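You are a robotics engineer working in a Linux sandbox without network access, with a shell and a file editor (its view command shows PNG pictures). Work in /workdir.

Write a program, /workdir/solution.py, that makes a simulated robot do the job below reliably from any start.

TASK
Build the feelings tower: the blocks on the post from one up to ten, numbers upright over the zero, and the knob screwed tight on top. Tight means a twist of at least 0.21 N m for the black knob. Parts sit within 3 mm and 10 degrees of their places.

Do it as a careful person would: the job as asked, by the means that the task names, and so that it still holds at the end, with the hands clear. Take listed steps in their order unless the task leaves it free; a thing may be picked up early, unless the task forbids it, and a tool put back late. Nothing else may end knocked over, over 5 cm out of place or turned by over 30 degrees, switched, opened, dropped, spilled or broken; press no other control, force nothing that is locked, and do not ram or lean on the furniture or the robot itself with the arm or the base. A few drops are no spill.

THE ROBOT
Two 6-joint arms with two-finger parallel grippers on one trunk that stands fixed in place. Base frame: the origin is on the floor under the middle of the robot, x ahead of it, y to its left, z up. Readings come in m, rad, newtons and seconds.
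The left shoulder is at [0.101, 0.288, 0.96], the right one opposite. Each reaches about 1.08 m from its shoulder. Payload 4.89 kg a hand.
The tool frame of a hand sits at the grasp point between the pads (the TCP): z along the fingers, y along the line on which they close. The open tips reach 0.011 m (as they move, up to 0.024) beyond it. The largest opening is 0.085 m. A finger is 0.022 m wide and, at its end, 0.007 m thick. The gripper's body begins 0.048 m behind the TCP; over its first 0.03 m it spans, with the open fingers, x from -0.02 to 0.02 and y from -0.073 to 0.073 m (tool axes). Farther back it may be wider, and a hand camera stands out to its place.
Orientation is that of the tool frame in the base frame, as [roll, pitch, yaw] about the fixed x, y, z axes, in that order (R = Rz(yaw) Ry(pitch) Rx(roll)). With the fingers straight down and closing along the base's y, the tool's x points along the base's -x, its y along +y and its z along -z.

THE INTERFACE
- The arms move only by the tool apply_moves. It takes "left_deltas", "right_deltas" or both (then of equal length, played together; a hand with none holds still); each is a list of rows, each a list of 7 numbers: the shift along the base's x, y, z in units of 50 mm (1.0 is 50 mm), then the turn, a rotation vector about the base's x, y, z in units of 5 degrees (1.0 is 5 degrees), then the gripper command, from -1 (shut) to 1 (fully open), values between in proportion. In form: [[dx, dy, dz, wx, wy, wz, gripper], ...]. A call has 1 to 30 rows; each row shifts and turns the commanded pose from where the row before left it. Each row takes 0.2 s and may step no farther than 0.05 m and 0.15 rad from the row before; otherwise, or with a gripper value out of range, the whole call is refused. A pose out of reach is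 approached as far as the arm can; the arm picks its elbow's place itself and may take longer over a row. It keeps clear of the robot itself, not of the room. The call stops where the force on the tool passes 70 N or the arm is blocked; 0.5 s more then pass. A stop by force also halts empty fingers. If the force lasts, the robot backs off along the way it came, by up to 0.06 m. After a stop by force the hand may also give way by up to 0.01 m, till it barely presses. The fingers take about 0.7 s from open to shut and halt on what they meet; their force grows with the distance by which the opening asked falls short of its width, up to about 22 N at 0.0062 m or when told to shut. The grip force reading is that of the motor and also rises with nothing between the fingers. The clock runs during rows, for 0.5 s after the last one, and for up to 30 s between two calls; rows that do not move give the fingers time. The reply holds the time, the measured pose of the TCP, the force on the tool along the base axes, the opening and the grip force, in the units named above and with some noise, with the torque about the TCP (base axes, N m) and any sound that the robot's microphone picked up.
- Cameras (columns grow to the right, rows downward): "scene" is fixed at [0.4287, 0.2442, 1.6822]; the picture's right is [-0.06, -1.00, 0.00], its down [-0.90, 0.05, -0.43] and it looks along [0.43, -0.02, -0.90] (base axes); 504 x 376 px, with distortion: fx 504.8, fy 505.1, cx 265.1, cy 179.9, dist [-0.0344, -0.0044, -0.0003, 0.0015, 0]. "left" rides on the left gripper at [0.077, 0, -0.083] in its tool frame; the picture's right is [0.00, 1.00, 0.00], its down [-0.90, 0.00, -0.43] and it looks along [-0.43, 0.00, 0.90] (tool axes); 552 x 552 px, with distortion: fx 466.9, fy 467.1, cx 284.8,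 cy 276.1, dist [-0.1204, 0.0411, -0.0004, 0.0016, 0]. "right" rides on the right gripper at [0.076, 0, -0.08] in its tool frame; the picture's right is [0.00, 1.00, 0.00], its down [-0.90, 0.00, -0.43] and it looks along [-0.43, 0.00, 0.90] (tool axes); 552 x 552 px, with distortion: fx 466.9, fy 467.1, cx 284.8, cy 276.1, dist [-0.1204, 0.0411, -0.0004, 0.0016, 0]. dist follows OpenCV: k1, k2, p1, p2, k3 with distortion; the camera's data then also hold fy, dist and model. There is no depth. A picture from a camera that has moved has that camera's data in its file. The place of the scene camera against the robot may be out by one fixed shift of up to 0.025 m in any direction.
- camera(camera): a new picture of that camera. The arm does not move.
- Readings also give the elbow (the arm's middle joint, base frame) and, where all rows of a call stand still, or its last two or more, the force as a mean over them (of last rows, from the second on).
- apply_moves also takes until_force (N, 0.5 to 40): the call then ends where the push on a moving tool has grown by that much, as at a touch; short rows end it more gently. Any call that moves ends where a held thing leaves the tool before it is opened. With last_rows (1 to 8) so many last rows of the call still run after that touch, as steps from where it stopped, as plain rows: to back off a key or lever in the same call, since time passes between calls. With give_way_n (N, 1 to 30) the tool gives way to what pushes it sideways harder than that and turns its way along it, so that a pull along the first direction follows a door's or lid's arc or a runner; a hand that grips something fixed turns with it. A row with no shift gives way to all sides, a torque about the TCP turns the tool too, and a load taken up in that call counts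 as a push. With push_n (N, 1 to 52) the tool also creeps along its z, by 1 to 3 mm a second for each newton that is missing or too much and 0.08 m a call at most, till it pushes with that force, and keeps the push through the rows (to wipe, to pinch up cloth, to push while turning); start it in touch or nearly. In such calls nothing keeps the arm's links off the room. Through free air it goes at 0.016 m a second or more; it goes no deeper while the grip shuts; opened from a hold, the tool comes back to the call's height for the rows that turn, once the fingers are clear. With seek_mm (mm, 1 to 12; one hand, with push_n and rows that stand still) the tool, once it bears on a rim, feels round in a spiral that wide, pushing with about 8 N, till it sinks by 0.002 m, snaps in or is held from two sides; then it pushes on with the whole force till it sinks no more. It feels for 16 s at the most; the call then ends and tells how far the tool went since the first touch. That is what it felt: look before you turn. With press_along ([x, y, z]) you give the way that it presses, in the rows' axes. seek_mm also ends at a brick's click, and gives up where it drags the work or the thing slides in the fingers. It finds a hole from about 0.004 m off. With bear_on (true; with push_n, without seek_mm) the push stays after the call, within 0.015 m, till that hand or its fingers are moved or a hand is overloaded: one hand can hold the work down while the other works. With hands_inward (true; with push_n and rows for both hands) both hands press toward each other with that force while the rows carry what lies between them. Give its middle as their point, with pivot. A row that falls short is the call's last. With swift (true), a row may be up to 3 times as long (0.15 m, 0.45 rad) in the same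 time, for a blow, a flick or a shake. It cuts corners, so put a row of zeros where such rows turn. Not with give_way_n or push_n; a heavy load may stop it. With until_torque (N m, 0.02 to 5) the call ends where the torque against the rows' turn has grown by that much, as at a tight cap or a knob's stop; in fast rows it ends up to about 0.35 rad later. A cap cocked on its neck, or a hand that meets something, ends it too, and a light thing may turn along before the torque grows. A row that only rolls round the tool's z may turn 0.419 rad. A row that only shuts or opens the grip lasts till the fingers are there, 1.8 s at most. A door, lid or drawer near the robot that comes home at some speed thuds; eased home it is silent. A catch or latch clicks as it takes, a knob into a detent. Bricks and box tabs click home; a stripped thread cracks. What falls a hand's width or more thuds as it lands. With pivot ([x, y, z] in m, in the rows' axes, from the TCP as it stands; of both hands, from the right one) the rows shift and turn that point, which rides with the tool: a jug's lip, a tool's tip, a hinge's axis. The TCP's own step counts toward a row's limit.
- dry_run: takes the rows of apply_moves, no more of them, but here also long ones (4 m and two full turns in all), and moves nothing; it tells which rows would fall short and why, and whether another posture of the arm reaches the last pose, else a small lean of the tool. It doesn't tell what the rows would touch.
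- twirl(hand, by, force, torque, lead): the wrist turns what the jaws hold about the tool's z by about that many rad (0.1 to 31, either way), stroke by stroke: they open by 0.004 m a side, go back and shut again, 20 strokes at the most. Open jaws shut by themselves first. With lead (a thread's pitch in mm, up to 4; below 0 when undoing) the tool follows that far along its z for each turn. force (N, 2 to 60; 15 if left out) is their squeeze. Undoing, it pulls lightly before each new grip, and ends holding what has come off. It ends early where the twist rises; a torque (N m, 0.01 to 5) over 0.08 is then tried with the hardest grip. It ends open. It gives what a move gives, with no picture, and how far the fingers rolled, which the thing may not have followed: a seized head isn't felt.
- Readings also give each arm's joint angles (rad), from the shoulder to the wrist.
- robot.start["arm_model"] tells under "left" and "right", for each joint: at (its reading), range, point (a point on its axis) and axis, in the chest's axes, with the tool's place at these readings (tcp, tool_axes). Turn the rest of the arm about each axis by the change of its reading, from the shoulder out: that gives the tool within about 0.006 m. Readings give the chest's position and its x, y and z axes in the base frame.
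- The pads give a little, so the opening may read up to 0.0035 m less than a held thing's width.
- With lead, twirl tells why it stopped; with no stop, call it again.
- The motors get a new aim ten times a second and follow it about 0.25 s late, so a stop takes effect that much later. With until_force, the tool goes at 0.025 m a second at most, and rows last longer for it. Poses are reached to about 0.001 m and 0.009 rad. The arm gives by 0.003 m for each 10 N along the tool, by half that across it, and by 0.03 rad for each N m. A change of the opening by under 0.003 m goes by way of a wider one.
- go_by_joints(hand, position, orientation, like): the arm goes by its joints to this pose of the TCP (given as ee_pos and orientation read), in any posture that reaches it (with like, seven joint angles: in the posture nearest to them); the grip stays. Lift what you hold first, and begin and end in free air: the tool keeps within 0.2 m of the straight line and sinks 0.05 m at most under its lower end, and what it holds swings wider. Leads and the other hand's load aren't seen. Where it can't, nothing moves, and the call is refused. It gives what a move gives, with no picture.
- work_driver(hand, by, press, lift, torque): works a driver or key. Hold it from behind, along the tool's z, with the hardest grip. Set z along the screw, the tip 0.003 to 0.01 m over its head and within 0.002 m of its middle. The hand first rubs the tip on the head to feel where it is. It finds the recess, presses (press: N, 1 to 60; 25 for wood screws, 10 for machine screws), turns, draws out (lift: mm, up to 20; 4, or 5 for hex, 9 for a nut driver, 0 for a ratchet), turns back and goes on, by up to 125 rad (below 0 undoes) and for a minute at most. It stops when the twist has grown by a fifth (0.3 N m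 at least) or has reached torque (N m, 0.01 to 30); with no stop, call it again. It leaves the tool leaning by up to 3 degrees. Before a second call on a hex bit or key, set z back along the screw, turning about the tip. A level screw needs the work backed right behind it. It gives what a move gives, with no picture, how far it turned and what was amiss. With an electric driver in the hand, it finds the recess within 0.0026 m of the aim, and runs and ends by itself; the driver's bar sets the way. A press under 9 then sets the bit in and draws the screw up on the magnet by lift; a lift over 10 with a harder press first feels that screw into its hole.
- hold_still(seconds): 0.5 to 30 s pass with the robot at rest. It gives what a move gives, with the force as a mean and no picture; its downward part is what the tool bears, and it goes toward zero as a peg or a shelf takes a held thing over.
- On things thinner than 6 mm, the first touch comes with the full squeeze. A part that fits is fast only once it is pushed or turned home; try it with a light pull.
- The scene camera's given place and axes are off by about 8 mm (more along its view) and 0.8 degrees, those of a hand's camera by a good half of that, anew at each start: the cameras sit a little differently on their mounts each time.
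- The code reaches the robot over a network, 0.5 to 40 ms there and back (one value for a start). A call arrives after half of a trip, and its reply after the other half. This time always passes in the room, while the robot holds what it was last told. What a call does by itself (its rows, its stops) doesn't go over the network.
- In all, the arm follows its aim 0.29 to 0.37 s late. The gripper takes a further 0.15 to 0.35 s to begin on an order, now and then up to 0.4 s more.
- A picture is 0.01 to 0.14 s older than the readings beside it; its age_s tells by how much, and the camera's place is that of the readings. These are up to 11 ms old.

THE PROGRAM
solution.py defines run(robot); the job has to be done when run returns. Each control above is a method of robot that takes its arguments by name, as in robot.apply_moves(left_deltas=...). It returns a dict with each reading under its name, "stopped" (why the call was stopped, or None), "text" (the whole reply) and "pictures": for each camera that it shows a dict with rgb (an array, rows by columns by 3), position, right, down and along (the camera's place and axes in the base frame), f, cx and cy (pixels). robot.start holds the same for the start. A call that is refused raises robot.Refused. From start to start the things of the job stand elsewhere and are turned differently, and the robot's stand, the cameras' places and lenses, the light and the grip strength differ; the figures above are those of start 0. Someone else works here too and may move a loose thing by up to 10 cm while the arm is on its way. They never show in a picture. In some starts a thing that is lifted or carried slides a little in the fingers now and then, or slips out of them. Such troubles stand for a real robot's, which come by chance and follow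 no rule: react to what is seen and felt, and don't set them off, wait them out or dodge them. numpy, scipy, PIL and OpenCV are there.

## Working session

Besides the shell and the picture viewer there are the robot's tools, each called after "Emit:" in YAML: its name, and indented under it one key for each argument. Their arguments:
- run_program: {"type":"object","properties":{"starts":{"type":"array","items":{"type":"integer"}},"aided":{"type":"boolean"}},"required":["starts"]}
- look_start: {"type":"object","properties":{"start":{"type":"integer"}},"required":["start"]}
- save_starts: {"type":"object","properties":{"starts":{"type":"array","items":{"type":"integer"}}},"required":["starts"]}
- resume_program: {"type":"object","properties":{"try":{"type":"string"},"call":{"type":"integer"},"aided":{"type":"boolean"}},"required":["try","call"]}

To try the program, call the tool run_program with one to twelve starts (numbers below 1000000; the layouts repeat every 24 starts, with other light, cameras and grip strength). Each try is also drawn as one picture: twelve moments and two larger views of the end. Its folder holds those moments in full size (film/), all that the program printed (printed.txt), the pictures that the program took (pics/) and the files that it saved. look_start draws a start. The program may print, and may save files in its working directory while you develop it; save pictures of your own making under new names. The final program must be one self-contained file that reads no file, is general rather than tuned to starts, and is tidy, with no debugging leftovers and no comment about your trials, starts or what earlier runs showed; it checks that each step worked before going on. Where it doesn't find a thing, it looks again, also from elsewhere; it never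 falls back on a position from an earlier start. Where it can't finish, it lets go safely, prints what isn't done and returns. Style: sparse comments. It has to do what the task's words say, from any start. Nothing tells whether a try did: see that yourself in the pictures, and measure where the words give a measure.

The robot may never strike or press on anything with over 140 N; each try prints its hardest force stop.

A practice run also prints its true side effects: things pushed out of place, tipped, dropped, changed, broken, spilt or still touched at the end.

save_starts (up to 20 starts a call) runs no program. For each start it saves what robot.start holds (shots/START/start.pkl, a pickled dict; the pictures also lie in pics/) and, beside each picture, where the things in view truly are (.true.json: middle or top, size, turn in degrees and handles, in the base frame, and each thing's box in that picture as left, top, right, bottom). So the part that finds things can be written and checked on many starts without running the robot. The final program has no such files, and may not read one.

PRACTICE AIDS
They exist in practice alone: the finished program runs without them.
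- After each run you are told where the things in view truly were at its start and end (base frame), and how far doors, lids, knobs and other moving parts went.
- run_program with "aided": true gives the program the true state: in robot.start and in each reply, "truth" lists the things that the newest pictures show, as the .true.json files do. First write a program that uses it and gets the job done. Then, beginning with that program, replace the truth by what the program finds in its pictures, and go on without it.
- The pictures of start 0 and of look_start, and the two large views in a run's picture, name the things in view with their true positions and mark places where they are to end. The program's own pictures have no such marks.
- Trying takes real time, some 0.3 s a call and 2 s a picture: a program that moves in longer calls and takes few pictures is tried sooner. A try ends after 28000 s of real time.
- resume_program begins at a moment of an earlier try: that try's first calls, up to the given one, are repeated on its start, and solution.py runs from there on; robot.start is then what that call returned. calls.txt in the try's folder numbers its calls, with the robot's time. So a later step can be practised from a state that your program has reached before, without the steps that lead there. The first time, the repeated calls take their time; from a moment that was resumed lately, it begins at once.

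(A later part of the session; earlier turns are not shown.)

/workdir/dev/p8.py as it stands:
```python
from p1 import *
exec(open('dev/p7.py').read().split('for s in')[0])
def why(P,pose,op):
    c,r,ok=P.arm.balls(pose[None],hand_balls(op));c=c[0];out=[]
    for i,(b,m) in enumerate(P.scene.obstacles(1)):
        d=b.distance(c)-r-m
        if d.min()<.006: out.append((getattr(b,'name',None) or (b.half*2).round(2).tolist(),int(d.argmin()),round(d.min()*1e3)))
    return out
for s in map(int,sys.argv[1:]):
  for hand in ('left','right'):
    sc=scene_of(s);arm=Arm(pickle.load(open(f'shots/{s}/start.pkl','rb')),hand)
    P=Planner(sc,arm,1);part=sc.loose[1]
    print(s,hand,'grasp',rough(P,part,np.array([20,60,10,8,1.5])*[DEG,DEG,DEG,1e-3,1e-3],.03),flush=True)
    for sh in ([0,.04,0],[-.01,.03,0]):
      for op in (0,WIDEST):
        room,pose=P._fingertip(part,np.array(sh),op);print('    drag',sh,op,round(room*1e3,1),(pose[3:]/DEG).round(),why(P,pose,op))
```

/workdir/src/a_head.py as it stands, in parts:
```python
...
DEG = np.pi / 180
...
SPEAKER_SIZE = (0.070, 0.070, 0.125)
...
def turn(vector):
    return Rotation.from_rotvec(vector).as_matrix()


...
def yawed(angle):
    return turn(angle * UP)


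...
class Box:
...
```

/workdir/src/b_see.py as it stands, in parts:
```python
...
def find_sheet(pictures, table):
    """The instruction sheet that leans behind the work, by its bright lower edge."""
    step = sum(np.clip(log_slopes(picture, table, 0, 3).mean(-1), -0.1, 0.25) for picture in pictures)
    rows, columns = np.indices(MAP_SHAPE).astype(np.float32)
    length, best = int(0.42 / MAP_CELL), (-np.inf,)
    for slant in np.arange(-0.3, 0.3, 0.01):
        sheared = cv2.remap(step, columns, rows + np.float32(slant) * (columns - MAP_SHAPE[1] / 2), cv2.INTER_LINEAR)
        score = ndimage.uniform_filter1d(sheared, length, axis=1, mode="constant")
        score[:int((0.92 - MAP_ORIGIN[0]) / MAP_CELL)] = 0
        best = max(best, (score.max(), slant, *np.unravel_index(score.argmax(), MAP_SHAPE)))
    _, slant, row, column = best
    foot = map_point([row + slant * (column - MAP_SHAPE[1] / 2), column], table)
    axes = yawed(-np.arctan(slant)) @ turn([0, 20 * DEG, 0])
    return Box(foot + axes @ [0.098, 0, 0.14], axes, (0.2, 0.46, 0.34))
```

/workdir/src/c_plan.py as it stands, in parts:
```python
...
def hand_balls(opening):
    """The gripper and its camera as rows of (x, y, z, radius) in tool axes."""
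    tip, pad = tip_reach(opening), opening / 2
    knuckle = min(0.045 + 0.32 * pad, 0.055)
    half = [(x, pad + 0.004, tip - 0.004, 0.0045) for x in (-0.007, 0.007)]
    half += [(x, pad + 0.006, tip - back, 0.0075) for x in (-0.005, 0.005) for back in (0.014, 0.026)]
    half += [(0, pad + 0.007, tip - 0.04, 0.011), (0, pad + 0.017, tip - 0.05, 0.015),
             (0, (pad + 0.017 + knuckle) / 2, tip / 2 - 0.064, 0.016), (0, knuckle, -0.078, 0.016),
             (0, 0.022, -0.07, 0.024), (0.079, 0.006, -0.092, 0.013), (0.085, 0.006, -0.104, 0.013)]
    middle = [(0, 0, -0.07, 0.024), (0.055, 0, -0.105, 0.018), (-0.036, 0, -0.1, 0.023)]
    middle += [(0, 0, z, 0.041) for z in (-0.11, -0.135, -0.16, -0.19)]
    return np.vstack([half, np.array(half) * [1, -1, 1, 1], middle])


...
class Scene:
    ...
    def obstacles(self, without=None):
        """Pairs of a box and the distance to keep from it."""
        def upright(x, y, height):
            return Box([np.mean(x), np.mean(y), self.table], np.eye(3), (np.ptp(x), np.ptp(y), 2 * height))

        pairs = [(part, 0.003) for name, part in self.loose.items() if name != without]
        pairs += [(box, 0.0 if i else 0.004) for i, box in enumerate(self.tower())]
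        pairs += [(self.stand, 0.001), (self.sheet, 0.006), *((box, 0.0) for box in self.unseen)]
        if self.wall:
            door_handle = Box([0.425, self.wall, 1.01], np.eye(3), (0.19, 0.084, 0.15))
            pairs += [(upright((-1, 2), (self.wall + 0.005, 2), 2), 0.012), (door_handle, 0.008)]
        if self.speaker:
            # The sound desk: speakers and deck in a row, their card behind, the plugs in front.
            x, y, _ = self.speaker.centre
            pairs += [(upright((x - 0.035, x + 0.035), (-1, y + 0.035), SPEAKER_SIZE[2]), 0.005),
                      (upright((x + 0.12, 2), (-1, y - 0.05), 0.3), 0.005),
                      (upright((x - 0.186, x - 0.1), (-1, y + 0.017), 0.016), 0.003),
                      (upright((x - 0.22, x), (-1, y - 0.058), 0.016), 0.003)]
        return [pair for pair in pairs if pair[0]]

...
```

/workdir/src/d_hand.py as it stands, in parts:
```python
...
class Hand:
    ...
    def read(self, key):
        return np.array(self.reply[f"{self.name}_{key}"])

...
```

```bash
cd /workdir && python - <<'EOF'
def sub(f,a,b,n=1):
    s=open(f).read(); assert s.count(a)>=1,(f,a); assert n!=1 or s.count(a)==1,(f,a,s.count(a)); open(f,'w').write(s.replace(a,b))
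C='src/c_plan.py'
sub(C,"""            # The sound desk: speakers and deck in a row, their card behind, the plugs in front.
            x, y, _ = self.speaker.centre
            pairs += [(upright((x - 0.035, x + 0.035), (-1, y + 0.035), SPEAKER_SIZE[2]), 0.005),
                      (upright((x + 0.12, 2), (-1, y - 0.05), 0.3), 0.005),
""","""            # The sound desk: speaker, decks and speaker in a row, their card behind, the plugs in front.
            x, y, _ = self.speaker.centre
            pairs += [(self.speaker, 0.005), (upright((x - 0.035, x + 0.055), (-1, y - 0.05), 0.08), 0.01),
                      (upright((x - 0.035, x + 0.055), (-1, y - 0.4), SPEAKER_SIZE[2]), 0.005),
                      (leaning_card([x + 0.133, y - 0.3, self.table], 0), 0.006),
""")
sub(C,"""(0.085, 0.006, -0.104, 0.013)]""","""(0.085, 0.006, -0.104, 0.013),
             (-0.05, 0.008, -0.092, 0.009)]""")
B='src/b_see.py'
sub(B,"""    axes = yawed(-np.arctan(slant)) @ turn([0, 20 * DEG, 0])
    return Box(foot + axes @ [0.098, 0, 0.14], axes, (0.2, 0.46, 0.34))""","""    return leaning_card(foot, -np.arctan(slant))""")
open('src/a_head.py','a').write('''

def leaning_card(foot, yaw):
    """The room taken by a sheet that leans back on its prop, from the middle of its lower edge."""
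    axes = yawed(yaw) @ turn([0, 20 * DEG, 0])
    return Box(foot + axes @ [0.098, 0, 0.14], axes, (0.2, 0.46, 0.34))
''')
EOF
OMP_NUM_THREADS=1 python dev/p9.py 4 left > /tmp/p_a.txt 2>&1 & OMP_NUM_THREADS=1 python dev/p9.py 4 right > /tmp/p_b.txt 2>&1; wait; head -4 /tmp/p_a.txt; cat /tmp/p_b.txt;  OMP_NUM_THREADS=1 python dev/p8.py 4 15 18 | grep grasp
```

```text
left top 0 -4.1 [-138.   19.  -20.] [1.  0.8] [([0.01, 0.01, 0.19], 46, -4), ([0.2, 0.46, 0.34], 12, -1), ([0.07, 0.07, 0.12], 30, -3)]
left top 0 -5.8 [ 87. -27.   2.] [1. 1.] [([0.01, 0.01, 0.19], 46, -6), ([0.07, 0.07, 0.12], 8, -4)]
left top 0 -5.8 [-155.   12.  -24.] [1. 1.] [([0.01, 0.01, 0.19], 46, -5), ([0.2, 0.46, 0.34], 12, -6), ([0.07, 0.07, 0.12], 30, -1)]
left top 0.085 -10.0 [107. -62. -27.] [ 0.9 -0.4] [(6, 27, 1), ([0.01, 0.01, 0.19], 36, -10), ([0.2, 0.46, 0.34], 21, -7), ([0.07, 0.07, 0.12], 1, -9)]
right top 0 -2.6 [-144.  -22.   25.] [-1.  -0.1] [([0.07, 0.07, 0.12], 23, 3), ([0.09, 0.92, 0.16], 13, -3)]
right top 0 -4.6 [  5.   2. -42.] [-1.   0.6] [([0.09, 0.92, 0.16], 25, -5)]
right top 0 -6.9 [88. 39.  1.] [-1. -1.] [([0.07, 0.07, 0.12], 9, 6), ([0.09, 0.92, 0.16], 10, -7), ([0.2, 0.46, 0.34], 23, 3)]
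right top 0.085 2.8 [83. 25. 16.] [-1. -1.] [([0.2, 0.46, 0.34], 23, 3)]
right top 0.085 2.7 [84. 25. 17.] [-1. -1.] [([0.2, 0.46, 0.34], 23, 4)]
right top 0.085 2.2 [82. 25. 16.] [-1. -1.] [([0.2, 0.46, 0.34], 23, 2)]
right side 0 0.5 [-145.  -20.   19.] [-0.1 -0.6] [([0.09, 0.92, 0.16], 13, 1)]
right side 0 -2.0 [ 18.  11. -25.] [0.4 0.5] [([0.09, 0.92, 0.16], 25, -2)]
right side 0 -2.3 [  6.   5. -33.] [-0.3  0.5] [([0.09, 0.92, 0.16], 25, -2)]
right side 0.085 -1.9 [81. 13. 22.] [ 0.1 -1. ] [([0.07, 0.07, 0.12], 9, 5), ([0.09, 0.92, 0.16], 9, 2), ([0.2, 0.46, 0.34], 22, 0)]
right side 0.085 -4.5 [-97. -24. -18.] [-1.  -0.8] [([0.07, 0.07, 0.12], 23, 4), ([0.09, 0.92, 0.16], 23, -4), ([0.2, 0.46, 0.34], 9, -4)]
right side 0.085 -4.8 [ 12.   7. -50.] [0.5 0.9] [([0.09, 0.92, 0.16], 25, -5)]
4 left grasp (np.float64(-13.8), [-16.0, 26.0, -5.0, -7.0, 1.0], -91)
4 right grasp (np.float64(-13.8), [11.0, 13.0, -10.0, -2.0, 1.0], 26)
15 left grasp (np.float64(2.3), [-19.0, 41.0, -2.0, 5.0, -0.0], -67)
15 right grasp (np.float64(-0.3), [5.0, -23.0, 0.0, -7.0, 1.0], -133)
18 left grasp (np.float64(-4.4), [2.0, 23.0, -9.0, -7.0, 1.0], -114)
18 right grasp (np.float64(-11.2), [-20.0, -55.0, 7.0, 2.0, 1.0], 134)
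```

```bash
cd /workdir; ls; wc -l src/*; cat mk.sh; cat src/a_head.py
```

```text
dev
mk.sh
pics
runs
shots
solution.py
src
start0
v
  125 src/a_head.py
  416 src/b_see.py
  459 src/c_plan.py
   84 src/d_hand.py
  505 src/e_job.py
 1589 total
#!/bin/bash
cd /workdir; if [ "$1" = final ]; then cat src/*.py > solution.py; else cat src/*.py dev/dbg.py "$@" > solution.py; fi; python -m pyflakes solution.py 2>/dev/null; python -c "import ast;ast.parse(open('solution.py').read())"
"""Builds the feelings tower: ten number blocks on the post, then the knob screwed tight."""
import heapq
import itertools

import cv2
import numpy as np
from scipy import ndimage
from scipy.spatial.distance import cdist
from scipy.spatial.transform import Rotation

DEG = np.pi / 180
UP = np.array([0.0, 0.0, 1.0])
CORNERS = np.array(list(itertools.product((-1.0, 1.0), repeat=3)))

BLOCK_HUES = (224, 193, 137, 91, 52.5, 40, 24, 7.5, 355.5, 281)
BLOCK_HUE_SPANS = (15, 15, 20, 18, 7, 7, 8, 7, 7, 28)
BLOCK_WIDTH, BLOCK_HEIGHT = 0.038, 0.018
KNOB_RADIUS, KNOB_HEIGHT = 0.0148, 0.0215
BASE_SIZE, BASE_TOP = (0.130, 0.100, 0.021), 0.028
POST_WIDTH, POST_TOP, STUD_TOP = 0.014, 0.207, 0.218
BEVELS = {"block": 0.0016, "knob": 0.0005, "stand": 0.003}
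SPEAKER_SIZE = (0.070, 0.070, 0.125)


class GiveUp(Exception):
    """The job cannot go on."""


class Retry(Exception):
    """A step did not work out and is to be planned anew."""


class Slipped(Exception):
    """The held part has left the fingers."""


def turn(vector):
    return Rotation.from_rotvec(vector).as_matrix()


def turn_of(matrix):
    return Rotation.from_matrix(matrix).as_rotvec()


def yawed(angle):
    return turn(angle * UP)


def heading(angle):
    return np.array([np.cos(angle), np.sin(angle), 0.0])


def wrap(angle):
    return (angle + np.pi) % (2 * np.pi) - np.pi


class Box:
    def __init__(self, centre, axes, size):
        self.centre = np.array(centre, float)
        self.axes = np.array(axes, float)
        self.half = np.array(size, float) / 2

    @property
    def yaw(self):
        return np.arctan2(self.axes[1, 0], self.axes[0, 0])

    def to_base(self, points):
        return self.centre + points @ self.axes.T

    def distance(self, points):
        over = np.abs((points - self.centre) @ self.axes) - self.half
        return np.linalg.norm(np.maximum(over, 0), axis=-1) + np.minimum(over.max(-1), 0)

    def hides(self, eye, points, margin=0.002):
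        start = (eye - self.centre) @ self.axes
        ray = (points - eye) @ self.axes
        ray[np.abs(ray) < 1e-9] = 1e-9
        ends = np.array([(side * (self.half + margin) - start) / ray for side in (-1, 1)])
        enter, leave = ends.min(0).max(-1), ends.max(0).min(-1)
        return (enter < leave) & (leave > 0) & (enter < 0.99)


class Part(Box):
    """A block (1 to 10), the "knob" or the wooden base of the "stand"."""

    def __init__(self, name):
        self.name = name
        self.is_block = isinstance(name, int)
        if self.is_block:
            size = (0.037 + 0.003 * name, BLOCK_WIDTH, BLOCK_HEIGHT)
        else:
            size = BASE_SIZE if name == "stand" else (2 * KNOB_RADIUS, 2 * KNOB_RADIUS, KNOB_HEIGHT)
        super().__init__(np.zeros(3), np.eye(3), size)
        self.shape = CORNERS * self.half
        if name == "knob":
            self.shape = np.array([(r * heading(a) + z * UP) * self.half for a in np.arange(0, 360, 15) * DEG
                                   for r, z in ((1, -1), (1, 0.72), (0.83, 1))])

    def __str__(self):
        return f"block {self.name}" if self.is_block else f"the {self.name}"

    def at(self, centre, axes=None):
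        part = Part(self.name)
        part.centre = np.array(centre, float)
        part.axes = np.array(self.axes if axes is None else axes)
        return part

    def offset(self, other):
        return float(np.abs(self.to_base(self.shape) - other.to_base(self.shape)).max())

    def rise(self):
        """Height of the centre over what the part lies on."""
        if self.name == "stand":
            return BASE_TOP - self.half[2]
        return -(self.shape @ self.axes[2]).min()

    def resting_axes(self):
        sides = [np.eye(3), turn([np.pi / 2, 0, 0]), turn([0, np.pi / 2, 0])]
        return sides[:3 if self.is_block else 2 if self.name == "knob" else 1]


def leaning_card(foot, yaw):
    """The room taken by a sheet that leans back on its prop, from the middle of its lower edge."""
    axes = yawed(yaw) @ turn([0, 20 * DEG, 0])
    return Box(foot + axes @ [0.098, 0, 0.14], axes, (0.2, 0.46, 0.34))
```

```bash
cd /workdir; cat src/b_see.py
```

```text
# ---------------------------------------------------------------- seeing

class Picture:
    """A white-balanced picture; mount is the shared correction of its camera's place."""

    def __init__(self, data, mount, gain, blockers=()):
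        self.raw = data["rgb"]
        self.mount = mount
        self.blockers = list(blockers)
        self.given_eye = np.array(data["position"], float)
        self.given_axes = Rotation.from_matrix(
            np.array([data["right"], data["down"], data["along"]], float).T).as_matrix()
        self.focal = np.array([data["f"], data.get("fy", data["f"])])
        self.middle = np.array([data["cx"], data["cy"]])
        self.dist = np.array(data.get("dist", np.zeros(5)), float)
        self.balance(gain)

    def balance(self, gain):
        self.rgb = (self.raw * gain).astype(np.float32)
        self.maps = {}

    @property
    def eye(self):
        return self.given_eye + self.given_axes @ self.mount[:3]

    @property
    def axes(self):
        return self.given_axes @ turn(self.mount[3:])

    def project(self, points):
        local = (points - self.eye) @ self.axes
        depth = np.maximum(local[..., 2], 1e-4)
        x, y = local[..., 0] / depth, local[..., 1] / depth
        k1, k2, p1, p2, k3 = self.dist
        r = x * x + y * y
        bounded = np.minimum(r, 1.2)
        scale = 1 + bounded * (k1 + bounded * (k2 + bounded * k3))
        bent = np.stack([x * scale + 2 * p1 * x * y + p2 * (r + 2 * x * x),
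                         y * scale + 2 * p2 * x * y + p1 * (r + 2 * y * y)], -1)
        return np.where(r[..., None] < 4, bent * self.focal + self.middle, -1e3)

    def shows(self, points, others=(), border=5):
        pixels = self.project(points)
        shown = ((pixels > border) & (pixels < np.array(self.raw.shape[1::-1]) - 1 - border)).all(-1)
        for box in [*self.blockers, *others]:
            shown[shown] = ~box.hides(self.eye, points[shown])
        return shown

    def sample(self, pixels):
        pixels = pixels.astype(np.float32)
        return cv2.remap(self.rgb, pixels[..., 0], pixels[..., 1], cv2.INTER_LINEAR,
                         borderMode=cv2.BORDER_REPLICATE)

    def table_map(self, height):
        """The picture laid onto the level plane at that height, and where it is valid."""
        key = round(height, 4)
        if key not in self.maps:
            points = map_point(np.moveaxis(np.indices(MAP_SHAPE), 0, -1), height)
            valid = self.shows(points[::4, ::4].copy()).astype(np.uint8)
            valid = cv2.erode(valid, np.ones((2, 2), np.uint8)).repeat(4, 0).repeat(4, 1)
            self.maps[key] = self.sample(self.project(points)), valid > 0
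        return self.maps[key]


MAP_ORIGIN, MAP_CELL, MAP_SHAPE = np.array([0.52, -0.26]), 0.0015, (440, 760)


def map_point(cells, height):
    flat = MAP_ORIGIN + np.asarray(cells) * MAP_CELL
    return np.concatenate([flat, np.full(flat.shape[:-1] + (1,), height)], -1)


def map_cell(points, eye, height):
    """Where points seen from eye fall on the map at that height."""
    reach = (height - eye[2]) / np.minimum(points[..., 2:] - eye[2], -1e-3)
    return (eye[:2] + (points[..., :2] - eye[:2]) * reach - MAP_ORIGIN) / MAP_CELL


def white_gain(images):
    """Channel gains that make the table grey and of a set brightness."""
    pixels = np.concatenate([image[:image.shape[0] * 3 // 5:3, ::3].reshape(-1, 3) for image in images])
    logs = np.log(pixels[(pixels.min(1) > 25) & (pixels.max(1) < 240)].astype(float))
    cast = logs - logs.mean(1, keepdims=True)
    middle = np.median(cast, 0)
    for spread in (0.15, 0.08):
        near = np.abs(cast - middle).max(1) < spread
        middle = np.median(cast[near], 0)
    return 100 / np.exp(middle + np.median(logs[near].mean(1)))


def ramp(value, low, high):
    return np.clip((value - low) / (high - low), 0, 1)


def colour_of(name, rgb):
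    """How well each pixel fits the colour of a block or of the stand's wood, from 0 to 1."""
    hsv = cv2.cvtColor(rgb.reshape(1, -1, 3), cv2.COLOR_RGB2HSV).reshape(rgb.shape)
    hue, saturation, value = np.moveaxis(hsv, -1, 0)
    if name == "stand":
        wanted, span = 31, 13
        strong = ramp(saturation, 0.14, 0.3) * (1 - ramp(saturation, 0.6, 0.72))
    else:
        wanted, span = BLOCK_HUES[name - 1], BLOCK_HUE_SPANS[name - 1]
        least = 0.53 if name in (6, 7) else 0.36 if name in (5, 8, 9) else 0.25
        strong = ramp(saturation, least - 0.07, least + 0.07)
    off = np.abs((hue - wanted + 180) % 360 - 180)
    return strong * (1 - ramp(off, 0.8 * span, 1.3 * span)) * ramp(saturation * value, 3, 8)


def outline(part, picture, spacing):
    """Points on the part's silhouette (in its own axes) and the outward normals in the picture."""
    bevel = BEVELS.get(part.name, BEVELS["block"])
    core = part.shape * (1 - bevel / part.half)
    local = (part.to_base(core) - picture.eye) @ picture.axes
    if local[:, 2].min() < 0.02:
        return np.zeros((0, 3)), np.zeros((0, 2))
    flat = (local[:, :2] / local[:, 2:] * picture.focal).astype(np.float32)
    ring = cv2.convexHull(flat, returnPoints=False)[:, 0]
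    eye = (picture.eye - part.centre) @ part.axes
    points, alongs = [np.zeros((0, 3))], [np.zeros((0, 3))]
    for a, b in zip(ring, np.roll(ring, -1)):
        edge, ray = core[b] - core[a], (core[a] + core[b]) / 2 - eye
        out = np.cross(edge, ray)
        out /= np.linalg.norm(out)
        cut = 0.0
        if part.name != "knob":
            # A face that shows only as a sliver blurs into the edge behind it.
            facing = (np.abs(edge) < 1e-9) & (eye * np.sign(core[a]) > part.half - bevel)
            shown = np.abs(2 * part.half * out)[(np.abs(edge) < 1e-9) & ~facing].sum()
            if shown * picture.focal[0] / np.linalg.norm(ray) < 4.5:
                continue
            cut = (0.005 if part.name == "stand" else 0.0015) / np.linalg.norm(edge)
        count = int(np.clip(np.linalg.norm(flat[b] - flat[a]) * (1 - 2 * cut) / spacing + 0.7, 0, 40))
        shares = cut + (1 - 2 * cut) * (np.arange(count) + 0.5) / max(count, 1)
        points.append(core[a] + shares[:, None] * edge + bevel * out)
        alongs.append(np.tile(edge * 0.01, (count, 1)))
    points, along = np.concatenate(points), np.concatenate(alongs)
    along = picture.project(part.to_base(points + along)) - picture.project(part.to_base(points))
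    along /= np.linalg.norm(along, axis=1, keepdims=True) + 1e-12
    return points, along[:, ::-1] * [1, -1]


class Sighting:
    """The edges of a part that a picture shows within reach pixels of where they are expected."""

    def __init__(self, part, picture, reach, others=()):
        self.picture = picture
        points, normals = outline(part, picture, 3.0)
        shown = picture.shows(part.to_base(points), [box for box in others if box is not part])
        self.in_view = shown.mean() if len(points) >= 12 else 0.0
        self.expected = int(shown.sum())
        self.points, self.normals = points[shown], normals[shown]
        self.pixels = picture.project(part.to_base(self.points))
        self.contrast = np.zeros(0)
        if self.expected:
            self._measure(part, reach)

    def _measure(self, part, reach):
        steps = np.arange(-reach - 4, reach + 4.1, 0.5)
        line = self.pixels[:, None] + steps[:, None] * self.normals[:, None]
        side = self.normals[:, None, ::-1] * [1, -1]
        rgb = sum(self.picture.sample(line + k * side) for k in (-1, 0, 1)) / 3
        knob = part.name == "knob"
        signal = -np.log(rgb.mean(-1) + 4) if knob else colour_of(part.name, rgb)
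        drop = ndimage.correlate1d(signal, np.r_[np.ones(5), 0, -np.ones(5)] / 5, axis=1)[:, 8:-8]
        liked = np.minimum(drop, 0.9) + 0.05 * drop - 0.15 * np.abs(steps[8:-8]) / reach
        best = liked.argmax(1)
        rows = np.arange(len(best))
        contrast = drop[rows, best]
        window = rgb[rows[:, None], best[:, None] + np.arange(2, 15)]
        if not knob:
            window = window - 0.7 * window.mean(-1, keepdims=True)
        inner, outer = window[:, :3].mean(1, keepdims=True), window[:, -3:].mean(1, keepdims=True)
        share = ((window - outer) * (inner - outer)).sum(-1) / (((inner - outer) ** 2).sum(-1) + 1e-6)
        shift = 0.5 * (share[:, 2:-2].sum(1) - 4.5)
        good = (contrast > (0.12 if knob else 0.4)) & (np.abs(shift) < 2)
        self.pixels = (self.pixels + (steps[8 + best] + shift)[:, None] * self.normals)[good]
        self.points, self.normals, self.contrast = self.points[good], self.normals[good], contrast[good]

    def misses(self, part):
        return ((self.picture.project(part.to_base(self.points)) - self.pixels) * self.normals).sum(1)

    def tolerance(self, part):
        return 1.0 + 0.0004 * self.picture.focal[0] / np.linalg.norm(part.centre - self.picture.eye)

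    def hits(self, part):
        return int((np.abs(self.misses(part)) < self.tolerance(part)).sum())

    def equations(self, part, softness):
        """Weighted misses and their slopes for a shift and turn of the part and of the camera."""
        picture, points = self.picture, part.to_base(self.points)
        here = picture.project(points)
        slope = np.stack([((picture.project(points + 1e-5 * axis) - here) * self.normals).sum(1) / 1e-5
                          for axis in np.eye(3)], 1)
        misses = ((here - self.pixels) * self.normals).sum(1)
        weight = (1 + (misses / softness) ** 2) ** -0.5 * min(1.0, (40 / max(len(points), 1)) ** 0.5)
        own = np.hstack([slope, np.cross(points - part.centre, slope)])
        camera = -np.hstack([slope @ picture.axes, np.cross(points - picture.eye, slope) @ picture.axes])
        return weight * misses, weight[:, None] * own, weight[:, None] * camera


ON_TABLE = np.eye(6)[:, [0, 1, 5]]
FREE = np.eye(6)


def nudge(part, step):
    part.centre = part.centre + step[:3]
    part.axes = turn(step[3:]) @ part.axes


def fit(part, pictures, freedom=ON_TABLE, reaches=(8, 4, 2), others=()):
    """Moves the part onto its edges; gives the share of the expected edge points that fit."""
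    damping = freedom.T @ np.diag([1e4] * 3 + [20.0] * 3) @ freedom
    for reach in reaches:
        sightings = [Sighting(part, picture, reach, others) for picture in pictures]
        sightings = [s for s in sightings if s.in_view > 0.2]
        if sum(len(s.points) for s in sightings) < 10:
            return 0.0, sightings
        for softness in (reach / 2, reach / 4, 0.6):
            misses, slopes, _ = map(np.concatenate, zip(*[s.equations(part, softness) for s in sightings]))
            slopes = slopes @ freedom
            nudge(part, freedom @ np.linalg.solve(slopes.T @ slopes + damping, -slopes.T @ misses))
    return sum(s.hits(part) for s in sightings) / sum(s.expected for s in sightings), sightings


def calibrate(mount, table, tracks):
    """Adjusts a camera's mount, the table's height and the parts to all (part, sightings)."""
    size = 7 + 3 * len(tracks)
    prior = np.array([1e4] * 3 + [2e3] * 3 + [1e3] + [1e2, 1e2, 1.0] * len(tracks))
    for softness in (8, 4, 2, 1, 0.6, 0.6):
        normal, pull = np.diag(prior), np.zeros(size)
        pull[:6] = -prior[:6] * mount
        for i, (part, sightings) in enumerate(tracks):
            index = np.r_[:7, 7 + 3 * i:10 + 3 * i]
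            for sighting in sightings:
                misses, own, camera = sighting.equations(part, softness)
                slopes = np.hstack([camera, own[:, [2, 0, 1, 5]]])
                normal[np.ix_(index, index)] += slopes.T @ slopes
                pull[index] -= slopes.T @ misses
        step = np.linalg.solve(normal, pull)
        mount += step[:6]
        table += step[6]
        for i, (part, _) in enumerate(tracks):
            nudge(part, ON_TABLE @ step[7 + 3 * i:10 + 3 * i] + step[6] * FREE[2])
    return table


def likeness(name, picture, height):
    """A map of how much each cell looks like the part."""
    rgb, valid = picture.table_map(height)
    if name != "knob":
        return colour_of(name, rgb) * valid
    grey = cv2.GaussianBlur(np.log(rgb.max(-1) + 4), (0, 0), 1)
    around = cv2.morphologyEx(grey, cv2.MORPH_CLOSE, cv2.getStructuringElement(cv2.MORPH_ELLIPSE, (33, 33)))
    return ramp(around - grey, 0.15, 0.5) * valid


def guesses(name, picture, table, any_side=False):
    """Poses on the table at which the part's silhouette covers a patch of its colour."""
    model = Part(name)
    height = table + model.rise()
    like, valid = likeness(name, picture, height), picture.table_map(height)[1]
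    cell = 3 if name == "stand" else 1
    votes = ((2 * like - 0.8) * valid).astype(np.float32)[::cell, ::cell]
    across = 2 * model.half[1] / MAP_CELL / cell
    pad = int(4 * np.linalg.norm(model.half) / MAP_CELL / cell)
    padded = np.pad(votes, pad)
    density = cv2.blur(like.astype(np.float32)[::cell, ::cell], (int(across), int(across)))
    found = []
    for _ in range(6 if name == "knob" else 3):
        peak = np.array(np.unravel_index(density.argmax(), density.shape))
        if density.max() < 0.3:
            break
        cv2.circle(density, peak[::-1].tolist(), int(1.3 * across), 0, -1)
        patch = padded[peak[0]:peak[0] + 2 * pad, peak[1]:peak[1] + 2 * pad]
        for side in model.resting_axes()[:3 if any_side else 1]:
            best = None
            for yaw in np.arange(0, 180, 180 if name == "knob" and side[2, 2] > 0.9 else 7.5) * DEG:
                part = model.at(map_point(peak * cell, 0), yawed(yaw) @ side)
                part.centre[2] = table + part.rise()
                ring = map_cell(part.to_base(part.shape), picture.eye, height) / cell
                low = np.floor(ring.min(0))
                stamp = np.zeros(np.minimum(np.ceil(ring.max(0) - low) + 1, 2 * pad).astype(int), np.float32)
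                cv2.fillConvexPoly(stamp, cv2.convexHull(((ring - low)[:, ::-1] * 16).astype(np.int32)), 1, shift=4)
                cover = cv2.matchTemplate(patch, stamp, cv2.TM_CCORR)
                if best is None or cover.max() > best[0]:
                    place = np.array(np.unravel_index(cover.argmax(), cover.shape)) + peak - pad
                    part.centre[:2] += (place - low) * cell * MAP_CELL
                    best = cover.max(), cover.max() / stamp.sum(), part
            if best[1] > 0.3:
                found.append(best[2])
    return found


def track_of(name, pictures, table):
    """The part and its sightings in the pictures of a camera that is not yet calibrated, or None."""
    found = []
    for picture in pictures:
        for part in guesses(name, picture, table):
            share, sightings = fit(part, [picture])
            if share > 0.6 and sightings[0].in_view > 0.6:
                found.append((share, part, picture))
    if not found:
        return None
    groups = [[b for b in found if np.linalg.norm(a[1].centre - b[1].centre) < 0.025] for a in found]
    group = max(groups, key=lambda members: sum(member[0] ** 3 for member in members))
    best = max(group, key=lambda member: member[0])[1]
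    fits = [fit(best.at(part.centre), [picture]) for _, part, picture in group]
    return best, [sighting for share, sightings in fits if share > 0.6 for sighting in sightings]


def ink(part, picture, middle, along, across, others=()):
    """Amount of print on a patch of a face (own axes; along x across points out), None if unseen."""
    normal = part.axes @ np.cross(along, across)
    view = picture.eye - part.to_base(middle)
    facing = normal @ view / np.linalg.norm(normal) / np.linalg.norm(view)
    detail = facing * picture.focal[0] / np.linalg.norm(view) * 0.001
    u, v = (np.linspace(-1, 1, int(2 * np.linalg.norm(axis) / 0.0005) + 1) for axis in (along, across))
    points = part.to_base(middle + u[:, None, None] * along + v[None, :, None] * across)
    others = [box for box in others if box is not part]
    if detail < 0.55 or picture.shows(points[::3, ::3].copy(), others).mean() < 0.85:
        return None
    grey = np.log(picture.sample(picture.project(points)).mean(-1) + 4)
    kernel = np.ones((9, 9), np.uint8)
    dark = part.name in (4, 5, 6, 7, "stand")
    strokes = cv2.morphologyEx(grey, cv2.MORPH_BLACKHAT if dark else cv2.MORPH_TOPHAT, kernel)
    return float(np.sort(strokes.ravel())[-strokes.size // 4:].mean()), detail


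def prints_of(part):
    """The patches that carry print: (middle, along, across) in the part's own axes."""
    (x, y, z), (ex, ey, ez) = part.half, np.eye(3)
    if part.name == "stand":
        return [(np.array([0, -0.035, z]), 0.045 * ex, 0.006 * ey)]
    return [(np.array([x - 0.0068, 0.0085 - y, z]), 0.005 * ex, 0.0065 * ey),
            (np.array([0, -y, 0]), 0.006 * ex, 0.007 * ez)]


def read_print(part, pictures, others=()):
    """Turns the part, among the poses that look alike, so that its print is where it is seen.

    Gives the lead of the best pose over the next one."""
    flips = [np.eye(3), np.diag([-1.0, -1, 1])]
    if part.is_block:
        flips += [flip @ np.diag([1.0, -1, -1]) for flip in flips]
    if part.name == 1 and abs(part.axes[2, 2]) > 0.9:
        flips += [flip @ yawed(np.pi / 2) for flip in flips]
    scores = []
    for flip in flips:
        trial, score = part.at(part.centre, part.axes @ flip), 0.0
        for patch in prints_of(part):
            seen = [ink(trial, picture, *patch, [b for b in others if b is not part]) for picture in pictures]
            seen = np.array([s for s in seen if s])
            if len(seen):
                score += np.average(np.clip(seen[:, 0] / 0.16 - 1, -1, 1), weights=seen[:, 1] ** 2)
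        scores.append(score)
    scores[0] += 0.05
    order = np.argsort(-np.array(scores))
    part.axes = part.axes @ flips[order[0]]
    return scores[order[0]] - scores[order[1]]


def log_slopes(picture, height, axis, gap):
    """Step of each colour's logarithm across gap cells of a map, zero where it is not valid."""
    rgb, valid = picture.table_map(height)
    logs = cv2.GaussianBlur(np.log(rgb + 4), (0, 0), 0.7)
    valid = ndimage.minimum_filter(valid, 2 * gap + 3, mode="constant")
    return (np.roll(logs, -gap, axis) - np.roll(logs, gap, axis)) * valid[..., None]


def find_wall(pictures, table):
    """The y of the table's left edge, where the wall stands."""
    score = np.zeros(MAP_SHAPE[1])
    rows = slice(*((np.array([0.62, 1.0]) - MAP_ORIGIN[0]) / MAP_CELL).astype(int))
    for picture in pictures:
        slopes = log_slopes(picture, table, 1, 1)[rows]
        sharp = slopes - (np.roll(slopes, 3, 1) + np.roll(slopes, -3, 1)) / 2
        tint = sharp[..., 1] - sharp[..., ::2].mean(-1)
        for signal, cap in ((sharp.mean(-1), 0.06), (tint, 0.02)):
            pieces = np.clip(signal, -cap, cap)[:240].reshape(6, 40, -1).mean(1) / cap
            score += np.abs(pieces).mean(0) ** 2
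    ys = MAP_ORIGIN[1] + np.arange(MAP_SHAPE[1]) * MAP_CELL
    score[ys < 0.5] = 0
    return ys[score.argmax()]


def find_speaker(pictures, table):
    """The tall white box beside the work, by the four edges of its top."""
    half = int(round(SPEAKER_SIZE[0] / 2 / MAP_CELL))
    edges = np.zeros((4,) + MAP_SHAPE)
    for picture in pictures:
        for axis in (0, 1):
            step = np.clip(log_slopes(picture, table + SPEAKER_SIZE[2], axis, 2).mean(-1), -0.3, 0.3)
            step = ndimage.uniform_filter1d(step, 2 * half - 6, axis=1 - axis)
            edges[2 * axis] += np.roll(step, half, axis)
            edges[2 * axis + 1] -= np.roll(step, -half, axis)
    score = edges.mean(0) + edges.min(0)
    cell = np.unravel_index(score.argmax(), MAP_SHAPE)
    return Box(map_point(cell, table + SPEAKER_SIZE[2] / 2), np.eye(3), SPEAKER_SIZE)


def find_sheet(pictures, table):
    """The instruction sheet that leans behind the work, by its bright lower edge."""
    step = sum(np.clip(log_slopes(picture, table, 0, 3).mean(-1), -0.1, 0.25) for picture in pictures)
    rows, columns = np.indices(MAP_SHAPE).astype(np.float32)
    length, best = int(0.42 / MAP_CELL), (-np.inf,)
    for slant in np.arange(-0.3, 0.3, 0.01):
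        sheared = cv2.remap(step, columns, rows + np.float32(slant) * (columns - MAP_SHAPE[1] / 2), cv2.INTER_LINEAR)
        score = ndimage.uniform_filter1d(sheared, length, axis=1, mode="constant")
        score[:int((0.92 - MAP_ORIGIN[0]) / MAP_CELL)] = 0
        best = max(best, (score.max(), slant, *np.unravel_index(score.argmax(), MAP_SHAPE)))
    _, slant, row, column = best
    foot = map_point([row + slant * (column - MAP_SHAPE[1] / 2), column], table)
    return leaning_card(foot, -np.arctan(slant))
```

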